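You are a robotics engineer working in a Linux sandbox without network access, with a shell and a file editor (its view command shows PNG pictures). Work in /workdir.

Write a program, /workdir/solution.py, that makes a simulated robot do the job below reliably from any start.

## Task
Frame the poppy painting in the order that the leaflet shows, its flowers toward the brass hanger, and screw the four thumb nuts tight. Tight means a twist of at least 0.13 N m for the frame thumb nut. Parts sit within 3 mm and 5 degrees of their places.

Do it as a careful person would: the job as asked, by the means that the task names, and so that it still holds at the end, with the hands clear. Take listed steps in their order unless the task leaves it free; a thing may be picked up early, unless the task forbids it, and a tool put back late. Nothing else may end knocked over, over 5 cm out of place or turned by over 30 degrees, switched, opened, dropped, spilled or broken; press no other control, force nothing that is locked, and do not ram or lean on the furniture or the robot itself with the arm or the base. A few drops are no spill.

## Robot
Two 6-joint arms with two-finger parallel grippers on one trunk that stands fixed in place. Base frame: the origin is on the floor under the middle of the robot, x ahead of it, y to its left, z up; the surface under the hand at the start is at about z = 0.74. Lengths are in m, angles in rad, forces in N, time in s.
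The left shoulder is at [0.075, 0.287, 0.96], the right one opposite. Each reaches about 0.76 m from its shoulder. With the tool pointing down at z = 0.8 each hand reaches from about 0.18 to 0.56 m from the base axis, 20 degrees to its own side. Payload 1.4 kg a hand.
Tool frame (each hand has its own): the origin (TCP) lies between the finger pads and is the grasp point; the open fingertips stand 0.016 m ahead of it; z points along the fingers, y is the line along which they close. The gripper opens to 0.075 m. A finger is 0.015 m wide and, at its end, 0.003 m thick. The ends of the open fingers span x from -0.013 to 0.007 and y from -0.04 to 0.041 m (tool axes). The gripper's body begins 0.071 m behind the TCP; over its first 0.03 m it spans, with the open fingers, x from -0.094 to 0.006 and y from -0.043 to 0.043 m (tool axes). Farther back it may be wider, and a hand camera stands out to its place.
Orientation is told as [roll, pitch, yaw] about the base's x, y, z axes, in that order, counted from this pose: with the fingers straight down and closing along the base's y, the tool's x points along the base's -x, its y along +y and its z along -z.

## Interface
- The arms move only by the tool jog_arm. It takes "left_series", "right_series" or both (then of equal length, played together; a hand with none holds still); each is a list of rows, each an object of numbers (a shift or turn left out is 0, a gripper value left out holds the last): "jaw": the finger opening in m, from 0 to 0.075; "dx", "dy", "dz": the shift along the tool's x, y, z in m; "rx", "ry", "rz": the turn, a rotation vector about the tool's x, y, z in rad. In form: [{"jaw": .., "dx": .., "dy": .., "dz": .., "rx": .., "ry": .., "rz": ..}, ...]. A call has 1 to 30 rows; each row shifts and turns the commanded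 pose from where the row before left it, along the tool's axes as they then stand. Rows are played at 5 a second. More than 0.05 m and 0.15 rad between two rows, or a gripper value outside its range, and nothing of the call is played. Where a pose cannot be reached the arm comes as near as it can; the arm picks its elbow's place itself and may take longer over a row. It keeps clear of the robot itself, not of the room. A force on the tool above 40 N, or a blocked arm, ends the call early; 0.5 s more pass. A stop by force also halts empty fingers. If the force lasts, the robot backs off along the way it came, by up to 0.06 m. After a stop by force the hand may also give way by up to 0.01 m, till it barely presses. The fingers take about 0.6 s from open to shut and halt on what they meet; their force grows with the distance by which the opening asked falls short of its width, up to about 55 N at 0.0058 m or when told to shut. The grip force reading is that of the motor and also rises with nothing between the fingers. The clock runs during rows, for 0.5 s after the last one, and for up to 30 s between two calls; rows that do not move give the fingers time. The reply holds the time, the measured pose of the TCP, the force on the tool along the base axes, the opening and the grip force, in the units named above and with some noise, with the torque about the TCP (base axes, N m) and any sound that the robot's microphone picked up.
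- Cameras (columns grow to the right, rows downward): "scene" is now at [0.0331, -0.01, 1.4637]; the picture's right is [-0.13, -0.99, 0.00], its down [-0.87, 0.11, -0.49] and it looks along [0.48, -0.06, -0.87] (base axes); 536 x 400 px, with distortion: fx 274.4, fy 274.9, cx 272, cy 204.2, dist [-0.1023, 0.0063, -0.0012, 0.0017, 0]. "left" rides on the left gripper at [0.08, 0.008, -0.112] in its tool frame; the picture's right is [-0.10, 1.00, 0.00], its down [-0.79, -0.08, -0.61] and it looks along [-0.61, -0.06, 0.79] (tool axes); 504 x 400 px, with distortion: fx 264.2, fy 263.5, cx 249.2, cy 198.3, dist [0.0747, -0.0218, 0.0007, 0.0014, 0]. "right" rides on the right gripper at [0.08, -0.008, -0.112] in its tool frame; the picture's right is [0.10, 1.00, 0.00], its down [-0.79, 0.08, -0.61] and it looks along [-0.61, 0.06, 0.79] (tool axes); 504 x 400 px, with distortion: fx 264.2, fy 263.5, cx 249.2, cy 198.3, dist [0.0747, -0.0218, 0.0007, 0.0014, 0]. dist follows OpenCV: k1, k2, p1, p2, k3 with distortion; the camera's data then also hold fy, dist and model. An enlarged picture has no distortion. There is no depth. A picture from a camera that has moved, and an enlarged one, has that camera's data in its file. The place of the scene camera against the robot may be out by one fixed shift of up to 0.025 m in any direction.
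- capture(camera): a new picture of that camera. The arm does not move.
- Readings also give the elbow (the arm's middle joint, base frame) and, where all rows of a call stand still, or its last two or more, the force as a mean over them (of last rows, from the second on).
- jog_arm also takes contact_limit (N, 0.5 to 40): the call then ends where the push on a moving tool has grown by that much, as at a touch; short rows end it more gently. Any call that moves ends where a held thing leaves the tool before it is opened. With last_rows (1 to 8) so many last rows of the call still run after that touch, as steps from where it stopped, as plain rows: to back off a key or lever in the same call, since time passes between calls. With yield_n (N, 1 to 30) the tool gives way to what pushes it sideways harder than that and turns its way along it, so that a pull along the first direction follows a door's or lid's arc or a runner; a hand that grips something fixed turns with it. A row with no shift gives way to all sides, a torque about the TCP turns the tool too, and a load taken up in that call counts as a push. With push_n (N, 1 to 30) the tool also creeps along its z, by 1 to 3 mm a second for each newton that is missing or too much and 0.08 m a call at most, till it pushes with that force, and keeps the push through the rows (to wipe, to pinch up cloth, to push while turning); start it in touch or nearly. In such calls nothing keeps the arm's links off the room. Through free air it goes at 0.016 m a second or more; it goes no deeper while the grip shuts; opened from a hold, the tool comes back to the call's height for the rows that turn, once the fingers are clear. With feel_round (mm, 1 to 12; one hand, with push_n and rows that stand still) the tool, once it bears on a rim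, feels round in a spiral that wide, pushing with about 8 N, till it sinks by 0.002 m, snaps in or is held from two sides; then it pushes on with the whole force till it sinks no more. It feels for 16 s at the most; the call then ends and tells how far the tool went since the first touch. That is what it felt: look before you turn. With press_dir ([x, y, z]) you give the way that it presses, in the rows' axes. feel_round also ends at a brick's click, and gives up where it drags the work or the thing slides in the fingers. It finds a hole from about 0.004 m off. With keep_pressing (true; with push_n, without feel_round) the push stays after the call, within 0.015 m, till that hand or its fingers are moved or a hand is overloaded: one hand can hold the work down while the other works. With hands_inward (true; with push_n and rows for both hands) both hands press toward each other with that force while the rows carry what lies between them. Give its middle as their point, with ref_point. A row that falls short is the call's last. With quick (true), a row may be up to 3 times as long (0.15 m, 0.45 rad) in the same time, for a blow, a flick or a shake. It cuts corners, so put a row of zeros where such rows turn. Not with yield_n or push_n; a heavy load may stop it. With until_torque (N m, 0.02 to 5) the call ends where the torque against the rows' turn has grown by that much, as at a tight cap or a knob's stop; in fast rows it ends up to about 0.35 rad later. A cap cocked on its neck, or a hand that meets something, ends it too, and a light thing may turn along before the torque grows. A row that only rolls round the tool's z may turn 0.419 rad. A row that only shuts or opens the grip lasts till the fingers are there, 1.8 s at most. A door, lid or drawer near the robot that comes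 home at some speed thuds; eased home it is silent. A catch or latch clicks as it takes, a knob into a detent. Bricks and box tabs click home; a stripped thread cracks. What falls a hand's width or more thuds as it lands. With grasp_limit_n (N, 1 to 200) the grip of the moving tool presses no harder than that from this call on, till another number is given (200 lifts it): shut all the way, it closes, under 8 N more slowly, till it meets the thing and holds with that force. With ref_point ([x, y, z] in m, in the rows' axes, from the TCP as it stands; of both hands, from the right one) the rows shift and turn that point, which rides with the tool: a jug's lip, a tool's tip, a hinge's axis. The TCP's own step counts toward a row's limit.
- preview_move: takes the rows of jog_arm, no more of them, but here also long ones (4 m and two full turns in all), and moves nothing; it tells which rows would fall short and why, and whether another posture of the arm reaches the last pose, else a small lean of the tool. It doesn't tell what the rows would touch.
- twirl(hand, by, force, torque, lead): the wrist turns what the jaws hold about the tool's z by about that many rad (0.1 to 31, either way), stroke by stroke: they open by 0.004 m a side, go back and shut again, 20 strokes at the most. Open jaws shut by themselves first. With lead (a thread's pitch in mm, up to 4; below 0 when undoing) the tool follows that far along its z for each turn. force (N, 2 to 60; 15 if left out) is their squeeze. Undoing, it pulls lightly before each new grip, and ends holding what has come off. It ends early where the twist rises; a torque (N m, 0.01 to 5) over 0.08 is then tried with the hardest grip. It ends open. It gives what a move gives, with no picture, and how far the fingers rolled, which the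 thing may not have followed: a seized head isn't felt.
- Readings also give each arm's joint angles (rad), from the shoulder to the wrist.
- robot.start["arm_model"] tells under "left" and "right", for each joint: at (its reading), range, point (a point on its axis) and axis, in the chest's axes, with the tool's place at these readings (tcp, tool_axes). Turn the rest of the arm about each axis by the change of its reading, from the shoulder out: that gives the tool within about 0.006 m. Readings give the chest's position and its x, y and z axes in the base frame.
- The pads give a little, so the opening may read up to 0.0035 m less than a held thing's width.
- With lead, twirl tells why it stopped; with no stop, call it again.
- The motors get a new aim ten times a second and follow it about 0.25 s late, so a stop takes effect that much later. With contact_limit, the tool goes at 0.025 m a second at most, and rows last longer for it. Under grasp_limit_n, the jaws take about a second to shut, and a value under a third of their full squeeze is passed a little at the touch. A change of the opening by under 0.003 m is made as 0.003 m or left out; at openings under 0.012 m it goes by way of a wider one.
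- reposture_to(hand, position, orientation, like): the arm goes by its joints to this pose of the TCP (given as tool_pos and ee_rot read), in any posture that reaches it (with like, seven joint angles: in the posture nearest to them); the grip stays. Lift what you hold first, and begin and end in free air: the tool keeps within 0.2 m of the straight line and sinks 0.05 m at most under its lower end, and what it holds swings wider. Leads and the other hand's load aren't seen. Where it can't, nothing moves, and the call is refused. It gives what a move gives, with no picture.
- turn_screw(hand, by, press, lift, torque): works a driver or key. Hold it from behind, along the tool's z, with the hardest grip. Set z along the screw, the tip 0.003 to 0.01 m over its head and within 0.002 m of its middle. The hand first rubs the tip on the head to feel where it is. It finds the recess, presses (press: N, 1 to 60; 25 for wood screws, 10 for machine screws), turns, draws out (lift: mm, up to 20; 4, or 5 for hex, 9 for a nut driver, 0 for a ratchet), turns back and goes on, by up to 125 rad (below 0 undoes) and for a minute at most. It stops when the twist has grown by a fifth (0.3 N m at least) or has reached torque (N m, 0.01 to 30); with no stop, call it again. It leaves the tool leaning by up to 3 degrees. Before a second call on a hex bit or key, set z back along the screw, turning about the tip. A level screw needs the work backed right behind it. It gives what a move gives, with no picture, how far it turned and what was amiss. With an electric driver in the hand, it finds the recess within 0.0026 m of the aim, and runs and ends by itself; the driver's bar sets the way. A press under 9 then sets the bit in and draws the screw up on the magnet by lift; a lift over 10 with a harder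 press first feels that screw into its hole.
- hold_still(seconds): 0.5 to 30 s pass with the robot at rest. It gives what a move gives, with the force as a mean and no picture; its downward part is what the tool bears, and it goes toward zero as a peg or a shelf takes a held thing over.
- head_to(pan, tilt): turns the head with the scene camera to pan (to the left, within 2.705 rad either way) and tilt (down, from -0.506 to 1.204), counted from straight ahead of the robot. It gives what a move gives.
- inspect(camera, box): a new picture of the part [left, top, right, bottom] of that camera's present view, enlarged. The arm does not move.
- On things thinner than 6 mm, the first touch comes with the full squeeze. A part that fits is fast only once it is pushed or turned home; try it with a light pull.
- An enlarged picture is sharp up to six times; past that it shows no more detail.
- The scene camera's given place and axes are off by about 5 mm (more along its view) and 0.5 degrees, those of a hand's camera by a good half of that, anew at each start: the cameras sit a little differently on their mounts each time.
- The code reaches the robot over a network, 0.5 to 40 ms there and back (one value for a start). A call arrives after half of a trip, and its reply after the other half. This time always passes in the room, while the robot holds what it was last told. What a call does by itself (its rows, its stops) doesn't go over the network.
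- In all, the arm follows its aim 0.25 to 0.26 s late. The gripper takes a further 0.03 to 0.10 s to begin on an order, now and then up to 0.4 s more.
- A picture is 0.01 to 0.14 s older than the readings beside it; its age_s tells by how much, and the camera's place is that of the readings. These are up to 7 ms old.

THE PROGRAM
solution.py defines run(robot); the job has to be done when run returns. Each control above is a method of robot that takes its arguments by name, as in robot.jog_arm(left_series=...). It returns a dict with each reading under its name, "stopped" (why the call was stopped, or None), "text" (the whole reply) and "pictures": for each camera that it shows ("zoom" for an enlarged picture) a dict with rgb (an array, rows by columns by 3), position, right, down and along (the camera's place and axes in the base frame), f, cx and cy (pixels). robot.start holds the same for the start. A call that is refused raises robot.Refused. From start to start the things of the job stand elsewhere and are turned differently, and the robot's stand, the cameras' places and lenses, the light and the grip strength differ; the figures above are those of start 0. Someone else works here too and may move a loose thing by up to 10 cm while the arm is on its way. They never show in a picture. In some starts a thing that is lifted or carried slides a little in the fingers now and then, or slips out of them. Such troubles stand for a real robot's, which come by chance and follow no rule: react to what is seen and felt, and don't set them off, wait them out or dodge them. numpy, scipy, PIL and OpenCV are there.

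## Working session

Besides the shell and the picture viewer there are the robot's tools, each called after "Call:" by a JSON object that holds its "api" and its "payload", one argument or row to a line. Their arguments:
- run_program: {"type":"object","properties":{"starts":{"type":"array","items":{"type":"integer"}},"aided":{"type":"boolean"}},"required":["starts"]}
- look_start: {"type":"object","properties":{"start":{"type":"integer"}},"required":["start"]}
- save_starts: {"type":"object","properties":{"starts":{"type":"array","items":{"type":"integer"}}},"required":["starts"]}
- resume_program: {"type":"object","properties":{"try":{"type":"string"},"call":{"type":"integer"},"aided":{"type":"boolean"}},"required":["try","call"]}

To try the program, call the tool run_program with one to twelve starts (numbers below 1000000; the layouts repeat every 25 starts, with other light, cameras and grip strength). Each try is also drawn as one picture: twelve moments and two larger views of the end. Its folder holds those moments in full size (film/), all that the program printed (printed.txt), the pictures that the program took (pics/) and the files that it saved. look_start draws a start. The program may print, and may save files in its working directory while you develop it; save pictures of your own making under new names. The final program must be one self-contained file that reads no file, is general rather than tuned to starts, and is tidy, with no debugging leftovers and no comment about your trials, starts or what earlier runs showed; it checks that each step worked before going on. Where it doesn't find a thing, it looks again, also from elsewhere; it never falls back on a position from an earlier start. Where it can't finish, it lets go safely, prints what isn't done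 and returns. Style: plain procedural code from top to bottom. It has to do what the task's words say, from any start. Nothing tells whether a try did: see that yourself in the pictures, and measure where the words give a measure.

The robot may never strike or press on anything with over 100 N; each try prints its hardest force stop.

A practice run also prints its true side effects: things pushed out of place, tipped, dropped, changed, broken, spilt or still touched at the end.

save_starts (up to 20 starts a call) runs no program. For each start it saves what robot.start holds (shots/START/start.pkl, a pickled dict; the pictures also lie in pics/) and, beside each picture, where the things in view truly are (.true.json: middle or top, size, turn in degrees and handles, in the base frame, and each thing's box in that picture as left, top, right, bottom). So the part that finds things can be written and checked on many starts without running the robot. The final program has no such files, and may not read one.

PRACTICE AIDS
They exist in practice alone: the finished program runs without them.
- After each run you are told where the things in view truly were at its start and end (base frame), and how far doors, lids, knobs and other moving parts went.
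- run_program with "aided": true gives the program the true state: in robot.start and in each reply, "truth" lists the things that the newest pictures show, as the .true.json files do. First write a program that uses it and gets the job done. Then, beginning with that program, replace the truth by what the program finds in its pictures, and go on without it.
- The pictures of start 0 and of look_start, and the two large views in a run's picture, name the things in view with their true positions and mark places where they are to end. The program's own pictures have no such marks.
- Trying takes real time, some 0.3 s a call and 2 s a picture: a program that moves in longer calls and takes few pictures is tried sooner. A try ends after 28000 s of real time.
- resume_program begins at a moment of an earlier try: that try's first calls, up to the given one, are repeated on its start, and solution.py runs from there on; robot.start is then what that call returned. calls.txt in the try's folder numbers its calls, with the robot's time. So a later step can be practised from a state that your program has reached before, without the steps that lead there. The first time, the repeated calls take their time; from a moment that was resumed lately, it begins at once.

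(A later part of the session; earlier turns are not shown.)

```bash
cd /workdir/dev && cat vis.py
```

```text
# ---------------------------------------------------------------- the parts
# Each part has x along its long side and its origin in the middle of its underside.

COLOURS = {
    'table': (165, 148, 104), 'board': (152, 112, 58), 'walnut': (88, 54, 37), 'red': (170, 48, 40),
    'cream': (205, 197, 165), 'gilt': (188, 138, 28), 'rail': (175, 130, 80), 'brass': (172, 122, 28),
    'glass': (88, 132, 102), 'hole': (45, 32, 14), 'unsure': (165, 148, 104)}
PAINT = {name: i for i, name in enumerate(COLOURS)}
LOG_COLOUR = np.log(np.array(list(COLOURS.values()), float))

SHEET_X, SHEET_Y = 0.075, 0.055
FRAME_X, FRAME_Y, FRAME_H = 0.096, 0.076, 0.012
WINDOW_X, WINDOW_Y = 0.068, 0.048
FLOOR_H, WALL_H, WALL_W, GAP_X, GAP_Y = 0.008, 0.023, 0.02, 0.022, 0.019
STUD_X, STUD_Y, STUD_R, STUD_H = 0.085, 0.065, 0.0025, 0.045
REST_H = 0.014
NUT_R, NUT_H, COLLAR_H, HOLE_R = 0.011, 0.013, 0.003, 0.0029
BORDER = {'red': (0.021, 0.020), 'cream': (0.017, 0.016), 'gilt': (0.011, 0.011)}
THICK = {'painting': 0.003, 'red': 0.003, 'cream': 0.003, 'gilt': 0.003, 'pane': 0.002}
CORNERS = [(1, 1), (-1, 1), (-1, -1), (1, -1)]


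def block(x0, x1, y0, y1, z0, z1, top, side=None):
    return [min(x0, x1), min(y0, y1), z0, max(x0, x1), max(y0, y1), z1, PAINT[top], PAINT[side or top]]


def ring(a, b, c, d, h, top, side=None):
    return ([block(-a, a, s * d, s * b, 0, h, top, side) for s in (1, -1)]
            + [block(s * c, s * a, -d, d, 0, h, top, side) for s in (1, -1)])


def shape_of(kind):
    """Blocks and upright rods (x, y, radius, foot, top, paint) that make up a part."""
    blocks, rods = [], []
    if kind == 'back':
        blocks = [block(-FRAME_X, FRAME_X, -FRAME_Y, FRAME_Y, 0, FLOOR_H, 'board', 'unsure'),
                  block(-0.012, 0.012, FRAME_Y, FRAME_Y + 0.024, 0, 0.002, 'unsure')]
        for i, j in CORNERS:
            blocks.append(block(i * GAP_X, i * FRAME_X, j * (FRAME_Y - WALL_W), j * FRAME_Y, FLOOR_H, WALL_H, 'walnut'))
            blocks.append(block(i * (FRAME_X - WALL_W), i * FRAME_X, j * GAP_Y, j * FRAME_Y, FLOOR_H, WALL_H, 'walnut'))
            rods.append([i * STUD_X, j * STUD_Y, STUD_R, WALL_H, STUD_H - 0.0018, PAINT['brass']])
    elif kind == 'frame':
        blocks = ring(FRAME_X, FRAME_Y, WINDOW_X, WINDOW_Y, FRAME_H, 'walnut')
    elif kind == 'painting':
        blocks = [block(-SHEET_X, SHEET_X, -SHEET_Y, SHEET_Y, 0, THICK[kind], 'cream', 'table')]
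    elif kind == 'pane':
        blocks = ring(SHEET_X, SHEET_Y, SHEET_X - 0.0015, SHEET_Y - 0.0015, THICK[kind], 'glass')
    elif kind in BORDER:
        blocks = ring(SHEET_X, SHEET_Y, SHEET_X - BORDER[kind][0], SHEET_Y - BORDER[kind][1], THICK[kind], kind,
                      'table')
    elif kind == 'rest':
        blocks = [block(s * 0.027, s * 0.043, -0.053, 0.053, 0, REST_H, 'rail') for s in (1, -1)]
        blocks.append(block(-0.027, 0.027, -0.008, 0.008, 0, 0.006, 'rail'))
    elif kind == 'nut':
        rods = [[0, 0, NUT_R, COLLAR_H, NUT_H, PAINT['brass']], [0, 0, 0.0075, 0, COLLAR_H, PAINT['unsure']]]
    return np.array(blocks).reshape(-1, 8), np.array(rods).reshape(-1, 6)


def part(kind, T):
    blocks, rods = shape_of(kind)
    return {'kind': kind, 'T': T, 'blocks': blocks, 'rods': rods}


# ---------------------------------------------------------------- pictures

def view_of(picture):
    """A picture with its camera's pose as a matrix."""
    axes = np.column_stack([picture['right'], picture['down'], picture['along']])
    return {'rgb': np.asarray(picture['rgb'], np.float32), 'T': pose(picture['position'], turn(turn_of(axes))),
            'f': np.array([picture['f'], picture.get('fy', picture['f'])]),
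            'c': np.array([picture['cx'], picture['cy']]) - PIXEL_MIDDLE, 'dist': picture.get('dist'), 'blind': None}


PIXEL_MIDDLE = 0.0
GAMMA = 2.2


def bend(view, xy):
    if view['dist'] is None:
        return xy
    k1, k2, p1, p2, k3 = view['dist']
    x, y = xy[..., 0], xy[..., 1]
    r = np.minimum(x * x + y * y, 2.2)
    s = 1 + k1 * r + k2 * r * r + k3 * r ** 3
    return np.stack([x * s + 2 * p1 * x * y + p2 * (r + 2 * x * x), y * s + p1 * (r + 2 * y * y) + 2 * p2 * x * y], -1)


def project(view, X):
    d = apply(inv(view['T']), X)
    return bend(view, d[..., :2] / np.maximum(d[..., 2:], 1e-3)) * view['f'] + view['c']


def rays(view, uv):
    seen = (np.asarray(uv, float) - view['c']) / view['f']
    xy = seen
    for _ in range(0 if view['dist'] is None else 10):
        xy = xy + seen - bend(view, xy)
    d = np.concatenate([xy, np.ones_like(xy[..., :1])], -1) @ view['T'][:3, :3].T
    return d / norm(d, axis=-1, keepdims=True)


def on_level(view, uv, z):
    d, eye = rays(view, uv), view['T'][:3, 3]
    return eye + d * ((z - eye[2]) / d[..., 2:])


def in_view(view, uv, margin=0):
    size = np.array(view['rgb'].shape[1::-1])
    return ((uv >= margin) & (uv <= size - 1 - margin)).all(-1)


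def sample(image, uv):
    maps = np.asarray(uv, np.float32).reshape(uv.shape[0], -1, 2)
    out = cv2.remap(image, maps, None, cv2.INTER_LINEAR, borderMode=cv2.BORDER_REPLICATE)
    return out.reshape(uv.shape[:-1] + image.shape[2:])


def trace(things, eye, d):
    """Distance and paint of the first surface along each ray."""
    far = np.where(d[:, 2] < -1e-6, (TABLE - eye[2]) / np.minimum(d[:, 2], -1e-6), 9.0)
    paint = np.full(len(d), PAINT['table'])
    for thing in things:
        o, v = apply(inv(thing['T']), eye), d @ thing['T'][:3, :3] + 1e-12
        for b in thing['blocks']:
            t0, t1 = (b[:3] - o) / v, (b[3:6] - o) / v
            enter = np.minimum(t0, t1)
            t = enter.max(1)
            hit = (t <= np.maximum(t0, t1).min(1)) & (t > 0) & (t < far)
            far = np.where(hit, t, far)
            paint = np.where(hit, np.where(enter.argmax(1) == 2, b[6], b[7]), paint)
        for x, y, r, z0, z1, colour in thing['rods']:
            a, e = (v[:, :2] ** 2).sum(1), o[:2] - [x, y]
            mid = -(v[:, :2] @ e) / a
            square = mid ** 2 - (e @ e - r * r) / a
            half = np.sqrt(np.maximum(square, 0))
            t0, t1 = (z0 - o[2]) / v[:, 2], (z1 - o[2]) / v[:, 2]
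            t = np.maximum(mid - half, np.minimum(t0, t1))
            hit = (square > 0) & (t <= np.minimum(mid + half, np.maximum(t0, t1))) & (t > 0) & (t < far)
            far, paint = np.where(hit, t, far), np.where(hit, colour, paint)
    return far, paint.astype(int)


def edge_points(thing, eye, step):
    """Points on all edges of a part, and the edges' directions, in the part's own axes."""
    points, along = [], []

    def line(a, b):
        n = max(1, int(norm(b - a) / step))
        points.append(a + (b - a) * ((np.arange(n) + 0.5) / n)[:, None])
        along.append(np.tile((b - a) / norm(b - a), (n, 1)))

    for b in thing['blocks']:
        for k in range(3):
            if b[3 + k] - b[k] < 0.004:
                continue
            for i in (0, 3):
                for j in (0, 3):
                    a = b[:3].copy()
                    a[(k + 1) % 3], a[(k + 2) % 3] = b[(k + 1) % 3 + i], b[(k + 2) % 3 + j]
                    line(a, a + np.eye(3)[k] * (b[3 + k] - b[k]))
    o = apply(inv(thing['T']), eye)
    for x, y, r, z0, z1, _ in thing['rods']:
        a = np.linspace(0, 2 * np.pi, max(12, int(4 * np.pi * r / step)), endpoint=False)
        for z in (z0, z1) if z1 - z0 > 0.001 else (z1,):
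            points.append(np.column_stack([x + r * np.cos(a), y + r * np.sin(a), z + 0 * a]))
            along.append(np.column_stack([-np.sin(a), np.cos(a), 0 * a]))
        reach = np.hypot(o[0] - x, o[1] - y)
        if z1 - z0 > 0.001 and reach > r:
            for s in (1, -1):
                a = np.arctan2(o[1] - y, o[0] - x) + s * np.arccos(r / reach)
                foot = np.array([x + r * np.cos(a), y + r * np.sin(a), z0])
                line(foot, foot + UP * (z1 - z0))
    return np.vstack(points), np.vstack(along)


def outline(view, movers, others, spacing=5.0):
    """The visible edges between unlike colours: points, picture normals and expected colour steps."""
    eye = view['T'][:3, 3]
    X, tangent = [], []
    for thing in movers:
        step = spacing * max(norm(thing['T'][:3, 3] - eye), 0.1) / view['f'][0]
        points, along = edge_points(thing, eye, max(step, 0.0008))
        X.append(apply(thing['T'], points))
        tangent.append(along @ thing['T'][:3, :3].T)
    X, tangent = np.vstack(X), np.vstack(tangent)
    uv = project(view, X)
    t = project(view, X + 1e-4 * tangent) - uv
    depth = (X - eye) @ view['T'][:3, 2]
    keep = in_view(view, uv, -25) & (depth > 0.03) & (norm(t, axis=1) * depth > 0.3e-4 * view['f'][0])
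    X, uv, t, depth = X[keep], uv[keep], t[keep], depth[keep]
    n = t[:, ::-1] * [1, -1] / norm(t, axis=1, keepdims=True)
    things, distance = movers + others, norm(X - eye, axis=1)
    far0, paint0 = trace(things, eye, rays(view, uv - 0.15 * n))
    far1, paint1 = trace(things, eye, rays(view, uv + 0.15 * n))
    step = LOG_COLOUR[paint1] - LOG_COLOUR[paint0]
    keep = (np.abs(np.minimum(far0, far1) - distance) < 0.001 + depth / view['f'][0]) & (norm(step, axis=1) > 0.3)
    keep &= (paint0 != PAINT['unsure']) & (paint1 != PAINT['unsure'])
    return X[keep], n[keep], step[keep]


def likeness(change, step):
    """How well changes of log colour match the expected steps. Shadows count little at coloured edges."""
    hue = norm(step - step.mean(-1, keepdims=True), axis=-1, keepdims=True)
    drop = np.where(hue > 0.6 * np.abs(step.sum(-1, keepdims=True)) / 3 ** 0.5, 0.85, 0.0)
    step, change = step - drop * step.mean(-1, keepdims=True), change - drop * change.mean(-1, keepdims=True)
    size = norm(step, axis=-1)
    signal = (change * step).sum(-1) / size
    stray = np.sqrt(np.maximum((change ** 2).sum(-1) - signal ** 2, 0))
    return np.clip((signal - stray) / np.minimum(size, 1.0), 0, None)


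def find_edges(view, X, n, step, reach):
    """Offset of the best matching edge from each point, its strength, and whether the point can be seen."""
    offsets = np.arange(-reach - 3, reach + 4)
    line = project(view, X)[:, None] + offsets[:, None] * n[:, None]
    side = n[:, None, ::-1] * [1, -1]
    colour = sum(sample(view['rgb'], line + k * side) for k in (-1, 0, 1)) / 3 + 4
    usable = in_view(view, line, 1)
    if view['blind'] is not None:
        usable &= sample(view['blind'], line) < 0.1
    usable = usable[:, 5:-1] & usable[:, 1:-5] & usable[:, 3:-3]
    wide = likeness(np.log(colour[:, 5:-1] / colour[:, 1:-5]), step[:, None]) * usable
    narrow = likeness(np.log(colour[:, 4:-2] / colour[:, 2:-4]), step[:, None])
    offsets = offsets[3:-3]
    best = (np.minimum(wide, 0.8) * np.sqrt(narrow) * np.exp(-0.7 * (offsets / reach) ** 2)).argmax(1)
    rows = np.arange(len(X))
    light = (colour[rows[:, None], best[:, None] + np.arange(7)] / 100) ** GAMMA
    rise = np.diff(light, axis=1)
    whole = rise[:, 1:5].sum(1)
    weights = np.maximum(np.einsum('nkc,nc->nk', rise, whole), 0) * [0.3, 1, 1, 1, 1, 0.3]
    weights = (weights / (weights.max(1, keepdims=True) + 1e-12)) ** 2 + 1e-9
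    found = offsets[best] + weights @ (np.arange(6) - 2.5) / weights.sum(1)
    return found, wide[rows, best], usable[:, reach]


def pixel_slopes(view, X, n):
    """How each point's picture moves along its normal when the point shifts."""
    uv = project(view, X)
    return np.column_stack([((project(view, X + 1e-5 * e) - uv) * n).sum(1) / 1e-5 for e in np.eye(3)])


def align(views, movers, others, pivot, spread, reaches=(8, 5, 3, 2, 2)):
    """The rigid motion about a pivot that lays the movers' outline on the pictures.

    spread gives how far each of the six parts of the motion may be expected to go. Returns the motion,
    the share of the outline that was found, the number of points found and the motion's covariance.
    """
    prior = np.diag(1 / np.asarray(spread, float) ** 2) if np.ndim(spread) == 1 else np.linalg.inv(spread)
    x, share, count, information = np.zeros(6), 0.0, 0, prior
    for reach in reaches:
        motion = about(pivot, turn(x[3:]), x[:3])
        moved = [dict(thing, T=motion @ thing['T']) for thing in movers]
        J, offset, weight, seen, scale = [], [], [], [], []
        for view in views:
            X, n, step = outline(view, moved, others)
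            if len(X):
                found, strength, usable = find_edges(view, X, n, step, reach)
                g = pixel_slopes(view, X, n)
                J.append(np.hstack([g, np.cross(X - pivot - x[:3], g)]))
                offset.append(found)
                weight.append(np.minimum(strength, 0.7) / 0.7 * (strength > 0.2))
                seen.append(usable)
                scale.append(np.full(len(X), max(1.0, view['f'][0] / 900)))
        if not J:
            break
        J, offset, weight, seen, scale = map(np.concatenate, (J, offset, weight, seen, scale))
        dx = np.zeros(6)
        for width in (reach, 0.6 * reach, 0.4 * reach, 0.3 * reach, 0.3 * reach):
            w = weight / (1 + ((offset - J @ dx) / (width * scale)) ** 2) ** 2 / scale ** 2
            information = J.T @ (J * w[:, None]) + prior
            dx = np.linalg.solve(information, J.T @ (w * offset) - prior @ x)
        good = (weight > 0) & (np.abs(offset - J @ dx) < 0.9 * scale)
        share, count = (good & seen).sum() / max(seen.sum(), 1), int(good.sum())
        x = np.r_[x[:3] + dx[:3], turn_of(turn(dx[3:]) @ turn(x[3:]))]
    return about(pivot, turn(x[3:]), x[:3]), share, count, np.linalg.inv(information)


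def best_motion(view, movers, others, pivot, motions, blur):
    """Out of many rigid motions (rows of shift and turn), the one whose outline fits the picture best."""
    X, n, step = outline(view, movers, others)
    if len(X) < 8:
        return np.eye(4), 0.0
    pick = np.unique(np.linspace(0, len(X) - 1, 220).astype(int))
    X, n, step = X[pick] - pivot, n[pick], step[pick]
    image = np.log(cv2.GaussianBlur(view['rgb'], (0, 0), blur / 2) + 4)
    scores = []
    for chunk in np.array_split(motions, len(motions) // 1500 + 1):
        R = Rotation.from_rotvec(chunk[:, 3:]).as_matrix()
        uv = project(view, X @ R.transpose(0, 2, 1) + pivot + chunk[:, None, :3])
        change = sample(image, uv + blur * n) - sample(image, uv - blur * n)
        strength = np.minimum(likeness(change, step) / 0.7, 1) * in_view(view, uv)
        if view['blind'] is not None:
            strength *= sample(view['blind'], uv + blur * n) + sample(view['blind'], uv - blur * n) < 0.5
        scores.append(strength.mean(1))
    scores = np.concatenate(scores)
    best = motions[scores.argmax()]
    return about(pivot, turn(best[3:]), best[:3]), scores.max()


def lattice(*spans):
    """All combinations of six (extent, step) ranges."""
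    axes = [np.arange(-int(extent / step), int(extent / step) + 1) * step for extent, step in spans]
    return np.stack(np.meshgrid(*axes, indexing='ij'), -1).reshape(-1, len(spans))



def find_disc(view, T, radius, reach):
    """The middle of a disc that differs from what lies round it, sought in the level plane of T, and its contrast."""
    step, half = radius / 14, int((reach + 1.5 * radius) / radius * 14)
    a, b = np.meshgrid(*[np.arange(-half, half + 1) * step] * 2)
    image = np.log(sample(view['rgb'], project(view, apply(T, np.stack([a, b, 0 * a], -1)))) + 6)
    i, j = np.meshgrid(*[np.arange(-18, 19)] * 2)
    r, sector = np.hypot(i, j) - 14, (np.arctan2(j, i) % (2 * np.pi) / (np.pi / 4)).astype(int)
    band = -r * np.exp(-r * r / 3.0)
    steps = []
    for k in range(8):
        inside, outside = np.maximum(band, 0) * (sector == k), np.maximum(-band, 0) * (sector == k)
        steps.append(norm(cv2.filter2D(image, -1, inside / inside.sum() - outside / outside.sum()), axis=2))
    score = np.sqrt(steps).mean(0) ** 2 * (np.hypot(a, b) <= reach)
    peak = np.maximum(score - 0.85 * score.max(), 0)
    k = np.unravel_index(score.argmax(), score.shape)
    peak *= np.hypot(a - a[k], b - b[k]) < 4 * step
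    return apply(T, [(peak * a).sum() / peak.sum(), (peak * b).sum() / peak.sum(), 0]), score.max()


def find_pin(view, foot, radius, height, reach):
    """The level shift of a brass pin with a chamfered tip from where it is expected, and how clearly it shows."""
    a = np.linspace(0, 2 * np.pi, 24)
    circle = np.column_stack([np.cos(a), np.sin(a), 0 * a])
    top = project(view, foot + height * UP)
    size = np.ptp(project(view, foot + radius * circle)[:, 0])
    half = int(3 * size)

    def shape(wider, low):
        rings = [(radius + wider, low), (radius + wider, height - 0.0018), (radius - 0.0009 + wider, height + wider / 2)]
        uv = np.vstack([project(view, foot + r * circle + z * UP) for r, z in rings]) - top + half
        mask = np.zeros((2 * half + 1,) * 2, np.uint8)
        return cv2.fillConvexPoly(mask, cv2.convexHull((uv * 16).astype(np.int32)), 255, cv2.LINE_AA, 4) / 255

    inside = shape(0, 0.4 * height)
    outside = np.maximum(shape(0.0012, 0.5 * height) - shape(0, -height), 0)
    colour = np.clip(view['rgb'], 0, 255).astype(np.uint8)
    change = np.log(colour + 6.0) - np.log(cv2.medianBlur(colour, 2 * int(2 * size) + 1) + 6.0)
    brassy = np.clip(np.maximum(change[..., 0], 0) + np.maximum(change[..., 0] - change[..., 2], 0), 0, 0.7) / 0.7
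    fit = cv2.filter2D(brassy, -1, inside / inside.sum() - outside / outside.sum())
    shifts = lattice((reach, 0.0001), (reach, 0.0001), (0, 1))
    score = sample(fit.astype(np.float32), project(view, foot + height * UP + shifts))
    return shifts[score.argmax()], score.max()


def find_nut(view, top, reach):
    """The middle of a nut's top, from its hole and, for the distance, the width of its rim; and how clearly it shows."""
    eye = view['T'][:3, 3]
    hole, contrast = find_disc(view, pose(top), HOLE_R, reach)
    a = np.linspace(0, 2 * np.pi, 360, endpoint=False)
    spokes = np.column_stack([np.cos(a), np.sin(a), 0 * a]) @ rz(np.arctan2(*(hole - eye)[1::-1])).T
    r = np.arange(0.008, 0.014, 0.00005)
    image = np.log(sample(view['rgb'], project(view, hole + r[:, None, None] * spokes)) + 25)
    edge, r = norm(image[4:] - image[:-4], axis=2), r[2:-2]
    edge /= edge.max(0) + 0.08
    waves = np.column_stack([a * 0 + 1, np.cos(a), np.sin(a), 1 + np.cos(2 * a), np.sin(2 * a)])
    rim = np.full(len(a), r[np.convolve((edge ** 2).mean(1), np.hanning(25), 'same').argmax()])
    for width in (0.0012, 0.0008, 0.0008):
        near = edge ** 4 * (np.abs(r[:, None] - rim) < width) + 1e-9
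        weight = np.minimum(near.max(0) ** 0.25, 0.6)
        fit = np.linalg.lstsq(waves * weight[:, None], r @ near / near.sum(0) * weight, rcond=None)[0]
        rim = waves @ fit
    middle = hole + fit[1] * spokes[0] + fit[2] * spokes[90]
    return eye + (middle - eye) * NUT_R / fit[0], min(contrast, 1.0) * (weight > 0.45).mean()
```

```bash
cd /workdir/dev && cat ctl.py
```

```text
# ---------------------------------------------------------------- where the hands truly are
# The readings come from the motors. Each arm's joint offsets, sag and the shift of its base are learnt
# from what its camera sees of the parts.

W = SimpleNamespace(robot=None, arms={}, parts={}, scene=None, last='right')
PLAY = np.radians(0.2)
RUN_UP = np.array([0.022, 0.014, 0.018, 0.018, 0.018, 0.018])
MODEL_MEAN = np.r_[np.zeros(6), 0.002, 0.002, 0.003, 0.003, np.zeros(5), PLAY]
MODEL_SPREAD = np.r_[0.01, 0.02, 0.02, 0.05, 0.04, 0.05, 0.001, 0.002, 0.01, 0.01, 0.015, 0.015, 0.008, 0.005, 0.005, 0.001]
FINGERTIP = np.array([0.004, 0.0022, 0.0168])
OPEN = 0.075


def new_arm(reply, hand):
    q = np.delete(reply[hand + '_joint angles'], 2)
    camera = inv(read_pose(reply, hand)) @ view_of(reply['pictures'][hand])['T']
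    return SimpleNamespace(q=q, aim=q.copy(), goal=q.copy(), way=np.zeros(6), bias=np.zeros(6), slack=0.0, jaw=OPEN,
                           force=np.zeros(3), model=MODEL_MEAN.copy(), notes=[], fix=np.eye(4), camera=camera, load=None)


def note_readings(reply):
    for hand, arm in W.arms.items():
        q = np.delete(reply[hand + '_joint angles'], 2)
        J = jacobian(hand, q) * np.array([1, 1, 1, 0.3, 0.3, 0.3])[:, None]
        miss = gap(forward(hand, q), read_pose(reply, hand)) * [1, 1, 1, 0.3, 0.3, 0.3]
        q = q + np.linalg.solve(J.T @ J + 0.003 * np.eye(6), J.T @ miss)
        arm.q, arm.jaw = q, reply[hand + '_gripper_width']
        arm.force = np.array(reply[hand + '_contact_force'])
    return reply


def weight_torques(hand, q):
    T, points, axes = chain(hand, q)
    weights = [((points[1] + points[2]) / 2, 12, 1), ((points[2] + points[3]) / 2, 10, 2), (points[4], 7, 3),
               (apply(T, [-0.03, 0, -0.1]), 7, 4)]
    torque = np.zeros(6)
    for place, weight, last in weights:
        arms = place - points[:last + 1]
        torque[:last + 1] += weight * (arms[:, 0] * axes[:last + 1, 1] - arms[:, 1] * axes[:last + 1, 0])
    return torque


def joint_errors(hand, q, slack, model):
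    return model[:6] + np.r_[model[15] * slack, model[6:10] * weight_torques(hand, q)[1:5], 0]


def lag(hand, q):
    """How far friction holds each sliding joint behind its aim."""
    return np.array([0.0045, 0.002 + 0.0012 * abs(weight_torques(hand, q)[1]), 0.0068, 0.0085, 0.0083, 0.0077])


def base_error(hand, model):
    return about(shoulder(hand), turn([model[13], model[14], 0]), model[10:13])


def modelled(hand, q, slack, model):
    return base_error(hand, model) @ forward(hand, q + joint_errors(hand, q, slack, model))


def tool(hand):
    """The best knowledge of the tool's true pose."""
    arm = W.arms[hand]
    return arm.fix @ modelled(hand, arm.q, arm.slack, arm.model)


def joints_for(hand, T, slack=0.0):
    """The readings at which the tool truly has this pose, and their margin to the limits."""
    arm = W.arms[hand]
    true, margin = inverse(hand, inv(arm.fix @ base_error(hand, arm.model)) @ T)
    q = true - joint_errors(hand, true - arm.model[:6], slack, arm.model)
    return q, min(margin, (q - LIMITS[:, 0]).min(), (LIMITS[:, 1] - q).min(), 0.5 * (q[2] - FORE_BEND - 0.05))


def learn(hand, seen, covariance):
    """Take in a sighting of the tool's true pose, with its covariance about the TCP."""
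    arm = W.arms[hand]
    floor = np.diag(np.array([0.0007] * 3 + [0.002] * 3) ** 2)
    note = (arm.q.copy(), arm.slack, seen, np.linalg.cholesky(np.linalg.inv(covariance + floor)).T)
    if len(arm.notes) < 24:
        arm.notes.append(note)

        def misses(x):
            model = MODEL_MEAN + x * MODEL_SPREAD
            return np.concatenate([x] + [w @ gap(modelled(hand, q, slack, model), T) for q, slack, T, w in arm.notes])

        fit = least_squares(misses, (arm.model - MODEL_MEAN) / MODEL_SPREAD, loss='soft_l1', f_scale=2.5, max_nfev=4)
        arm.model = MODEL_MEAN + fit.x * MODEL_SPREAD


# ---------------------------------------------------------------- looking with the hands

def finger_mask(view, T, jaw):
    """The part of a hand camera's picture that the gripper covers."""
    mask = np.zeros(view['rgb'].shape[:2], np.uint8)
    solids = [[[x, y, z] for x in (0.008, -0.09) for y in (-0.062, 0.062) for z in (-0.066, -0.1)]]
    for s in (1, -1):
        slices = [(0.0185, -0.005, 0.004), (-0.01, -0.018, 0.0115), (-0.05, -0.05, 0.03), (-0.071, -0.085, 0.03)]
        rings = [[[x, s * (jaw / 2 + y), z] for x in (back, 0.006) for y in (-0.001, thick)] for z, back, thick in slices]
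        solids += [a + b for a, b in zip(rings, rings[1:])]
    for solid in solids:
        corners = np.clip(project(view, apply(T, solid)), -4000, 4000)
        cv2.fillConvexPoly(mask, cv2.convexHull(corners.astype(np.int32)), 1)
    return cv2.dilate(mask, np.ones((3, 3))).astype(np.float32)


def hand_view(hand, picture):
    arm, T = W.arms[hand], tool(hand)
    view = dict(view_of(picture), T=T @ arm.camera)
    view['blind'] = finger_mask(view, T, arm.jaw)
    return view


def capture(hand):
    return hand_view(hand, W.robot.capture(camera=hand)['pictures'][hand])


def enlarge(camera, view, points, margin=0.1):
    """An enlarged picture of the part of a camera's whole view that holds the points."""
    uv, size = project(view, points), np.array(view['rgb'].shape[1::-1])
    low, high = np.clip(uv.min(0), 0, size), np.clip(uv.max(0), 0, size)
    half = size * np.clip(((high - low) / size).max() * (0.5 + margin), 1 / 12, 0.5)
    middle = np.clip((low + high) / 2, half, size - half)
    box = [int(a) for a in np.r_[middle - half, middle + half]]
    picture = W.robot.inspect(camera=camera, box=box)['pictures']['zoom']
    return dict(view_of(picture), T=view['T']) if camera == 'scene' else hand_view(camera, picture)


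def find_fingertips(hand, views):
    """Correct the camera's place on the hand by where the open fingertips stand in its pictures."""
    arm = W.arms[hand]
    view = dict(views[0], T=arm.camera, rgb=np.max([v['rgb'] for v in views], 0))
    across, along = np.meshgrid(np.arange(0.024, 0.056, 0.0002), np.arange(0.034, -0.014, -0.0002))
    A, b = np.eye(3) * 0.005, np.zeros(3)
    for s in (1, -1):
        plane = np.stack([np.full_like(across, FINGERTIP[0]), s * across, along], -1)
        light = sample(view['rgb'], project(view, plane))[..., 0] ** GAMMA
        dark = np.percentile(light, 4)
        limit = dark + 0.15 * (np.median(light) - dark)
        for _ in range(2):
            labels = cv2.connectedComponents((light < limit).astype(np.uint8))[1]
            finger = labels == np.bincount(labels[-1][labels[-1] > 0], minlength=1).argmax()
            top = np.nonzero(finger.any(1))[0].min()
            middle = across[top:top + 12][finger[top:top + 12]].mean()
            beyond = np.hypot(across - middle, along - along[top, 0] - 0.003) < 0.0015
            limit = (dark + light[beyond].mean()) / 2 if beyond.any() else limit
        seen = np.array([FINGERTIP[0], s * middle, along[top, 0]])
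        miss = FINGERTIP * [1, s, 1] + [0, s * arm.jaw / 2, 0] - seen
        ray = (seen - arm.camera[:3, 3]) / norm(seen - arm.camera[:3, 3])
        A, b = A + np.eye(3) - np.outer(ray, ray), b + miss - ray * (ray @ miss)
    shift = np.linalg.solve(A, b)
    trail('tips', hand, shift * 1000)
    if norm(shift) < 0.012:
        arm.camera = shifted(arm.camera, shift)
    return norm(shift) < 0.012


def scenery(but=()):
    return [thing for name, thing in W.parts.items() if name not in but]


def carry_loads():
    for hand, arm in W.arms.items():
        if arm.load:
            W.parts[arm.load[0]]['T'] = tool(hand) @ arm.load[1]


def locate(hand, views, names=None, wide=0.0, study=False, level=False):
    """Find the hand's true pose from the named parts in its pictures. Returns whether they were seen."""
    arm = W.arms[hand]
    carry_loads()
    held = [a.load[0] for a in W.arms.values() if a.load]
    names = [n for n in names or W.parts if n not in held and W.parts[n]['kind'] != 'rest']
    movers, others = [W.parts[n] for n in names], scenery(names)
    T = tool(hand)
    views = [dict(view, T=T @ arm.camera) for view in views]
    eye = views[0]['T']

    def shift_hand(motion):
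        for view in views:
            view['T'] = inv(motion) @ view['T']
        if arm.load:
            W.parts[arm.load[0]]['T'] = inv(motion) @ W.parts[arm.load[0]]['T']
        return inv(motion) @ T

    if wide:
        turns = lattice((0, 1), (0, 1), (0, 1), (wide, 0.013), (wide, 0.013), (wide * 0.8, 0.03))
        turns[:, 3:] = turns[:, 3:] @ eye[:3, :3].T
        T = shift_hand(best_motion(views[0], movers, others, eye[:3, 3], turns, 3)[0])
        motion = align(views[:1], movers, others, T[:3, 3], [0.02] * 3 + [0.05] * 3, (14, 10, 6))[0]
        T = shift_hand(motion)
    spread = [0.003, 0.003] + [1e-5] * 4 if level else [0.003] * 3 + [0.02 if wide else 0.006] * 3
    if len(views) > 1:
        T = shift_hand(align(views[:1], movers, others, T[:3, 3], spread, (7, 4))[0])
    motion, share, count, covariance = align(views, movers, others, T[:3, 3], spread, (7, 4, 3, 2))
    T = shift_hand(motion)
    seen = share > 0.5 and count > 30
    trail('locate', hand, share=share, count=count, off=gap(tool(hand), T) * 1000, views=views, things=(movers, others))
    if seen:
        if study:
            learn(hand, T, covariance)
        arm.fix = T @ inv(modelled(hand, arm.q, arm.slack, arm.model))
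    carry_loads()
    return seen


# ---------------------------------------------------------------- moving

def row_between(A, B):
    D = inv(A) @ B
    return dict(zip(('dx', 'dy', 'dz', 'rx', 'ry', 'rz'), np.r_[D[:3, 3], turn_of(D[:3, :3])].tolist()))


def play(hand, aims, jaw=None, **options):
    """Send the arm through joint aims, one row each. Returns why it was stopped, or None."""
    arm = W.arms[hand]
    for first in range(0, len(aims), 30):
        chunk = [arm.aim] + list(aims[first:first + 30])
        poses = [forward(hand, q) for q in chunk]
        rows = [row_between(a, b) for a, b in zip(poses, poses[1:])]
        if jaw is not None:
            for row, width in zip(rows, np.broadcast_to(jaw, len(aims))[first:]):
                row['jaw'] = float(width)
        reply = note_readings(W.robot.jog_arm(**{hand + '_series': rows}, **options))
        arm.aim = chunk[-1]
        if reply['stopped']:
            trail('stopped', hand, why=reply['stopped'])
            forget_aim(hand)
            break
    carry_loads()
    return reply['stopped']


def forget_aim(hand):
    arm = W.arms[hand]
    arm.aim, arm.goal, arm.way, arm.bias = arm.q.copy(), arm.q.copy(), np.zeros(6), np.zeros(6)


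def follow(hand, path, jaw=None, **options):
    """Lead the joints along a path of readings, each aimed ahead by what its friction holds it back."""
    arm = W.arms[hand]
    aims, mark = [], arm.goal.copy()
    longest = np.array([0.045, 0.135]) * (2.9 if options.get('quick') else 1)
    for q in path:
        moving = (q - mark) * arm.way > 0
        moving |= np.abs(q - mark) > 0.003
        arm.way, mark = np.where(moving, np.sign(q - mark), arm.way), np.where(moving, q, mark)
        aim, last = mark + arm.bias + lag(hand, mark) * arm.way, aims[-1] if aims else arm.aim
        step = gap(forward(hand, last), forward(hand, aim))
        count = int((norm(step.reshape(2, 3), axis=1) / longest).max()) + 1
        aims += [last + (aim - last) * (k + 1) / count for k in range(count)]
    arm.goal, arm.slack = mark, -arm.way[0]
    if np.ndim(jaw):
        jaw = np.interp(np.linspace(0, 1, len(aims)), np.linspace(0, 1, len(jaw)), jaw)
    return play(hand, aims, jaw, **options)


def take_up_miss(hand, share=1.0):
    """In free air, what the joints fell short by is added to their later aims."""
    arm = W.arms[hand]
    arm.bias = np.clip(arm.bias + share * (arm.goal - arm.q), -0.04, 0.04)
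    arm.goal = arm.aim - arm.bias - lag(hand, arm.goal) * arm.way


def intended(hand):
    arm = W.arms[hand]
    return arm.fix @ modelled(hand, arm.goal, arm.slack, arm.model)


def through(hand, poses, jaw=None, **options):
    """Move the tool through true poses, one row each."""
    arm = W.arms[hand]
    path, slack, last = [], arm.slack, arm.goal
    for T in poses:
        q = joints_for(hand, T, slack)[0]
        if abs(q[0] - last[0]) > 0.003:
            slack, last = -np.sign(q[0] - last[0]), q
            q = joints_for(hand, T, slack)[0]
        path.append(q)
    return follow(hand, path, jaw, **options)


def steps(A, B, step):
    d = gap(A, B)
    count = int(max(norm(d[:3]) / step, norm(d[3:]) / (4 * step))) + 1
    return [blend(A, B, (k + 1) / count) for k in range(count)]


def line(hand, T, step=0.02, jaw=None, **options):
    """Move the tool straight to a true pose."""
    return through(hand, steps(intended(hand), T, step), jaw, **options)


def miss_of(hand, T, point=(0, 0, 0)):
    now = tool(hand)
    return np.r_[apply(T, point) - apply(now, point), gap(now, T)[3:]]


def settle(hand, goal, back, near_enough, look=None, tries=5):
    """Come to goal() from the side of back, look, and come again with a better aim until near_enough().

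    Every joint arrives sliding, and the same way each time, which makes the arrival repeatable.
    """
    arm = W.arms[hand]
    stroke = joints_for(hand, goal())[0] - joints_for(hand, shifted(goal(), back))[0]
    way = np.where(np.abs(stroke) > 0.002, np.sign(stroke), np.where(arm.way < 0, -1.0, 1.0))
    run_up = np.maximum(RUN_UP - np.abs(stroke), 0) * way
    q = joints_for(hand, goal(), -way[0])[0]
    for attempt in range(tries):
        path = [q - s * stroke for s in (0.5, 1.0) if attempt]
        path += [q - stroke - s * run_up for s in (1.0, 1.0, 0.6, 0.3, 0.0)]
        count = 4 + int(norm(back) / 0.008)
        if follow(hand, path + [q - stroke * (1 - (k + 1) / count) ** 1.4 for k in range(count)]):
            return False
        if look:
            look()
        done = near_enough()
        if done:
            break
        q = q + (0.6 if attempt else 1.0) * (joints_for(hand, goal(), -way[0])[0] - arm.q)
    take_up_miss(hand)
    return done


def set_jaw(hand, width, rows=2, **options):
    return play(hand, [W.arms[hand].aim] * rows, width, **options)


def swing(hand, q, jaw=None, pace=0.035):
    """Go to these readings by the joints."""
    arm = W.arms[hand]
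    poses = [forward(hand, arm.goal + (q - arm.goal) * s) for s in np.linspace(0, 1, 9)]
    length = sum(max(norm(gap(a, b)[:3]), 0.33 * norm(gap(a, b)[3:])) for a, b in zip(poses, poses[1:]))
    count = int(length / pace) + 2
    ease = np.arange(1, count + 1) / count
    stop = follow(hand, [arm.goal + (q - arm.goal) * s for s in 0.6 * ease + 0.4 * ease ** 2 * (3 - 2 * ease)], jaw)
    take_up_miss(hand, 0.6)
    return stop
```

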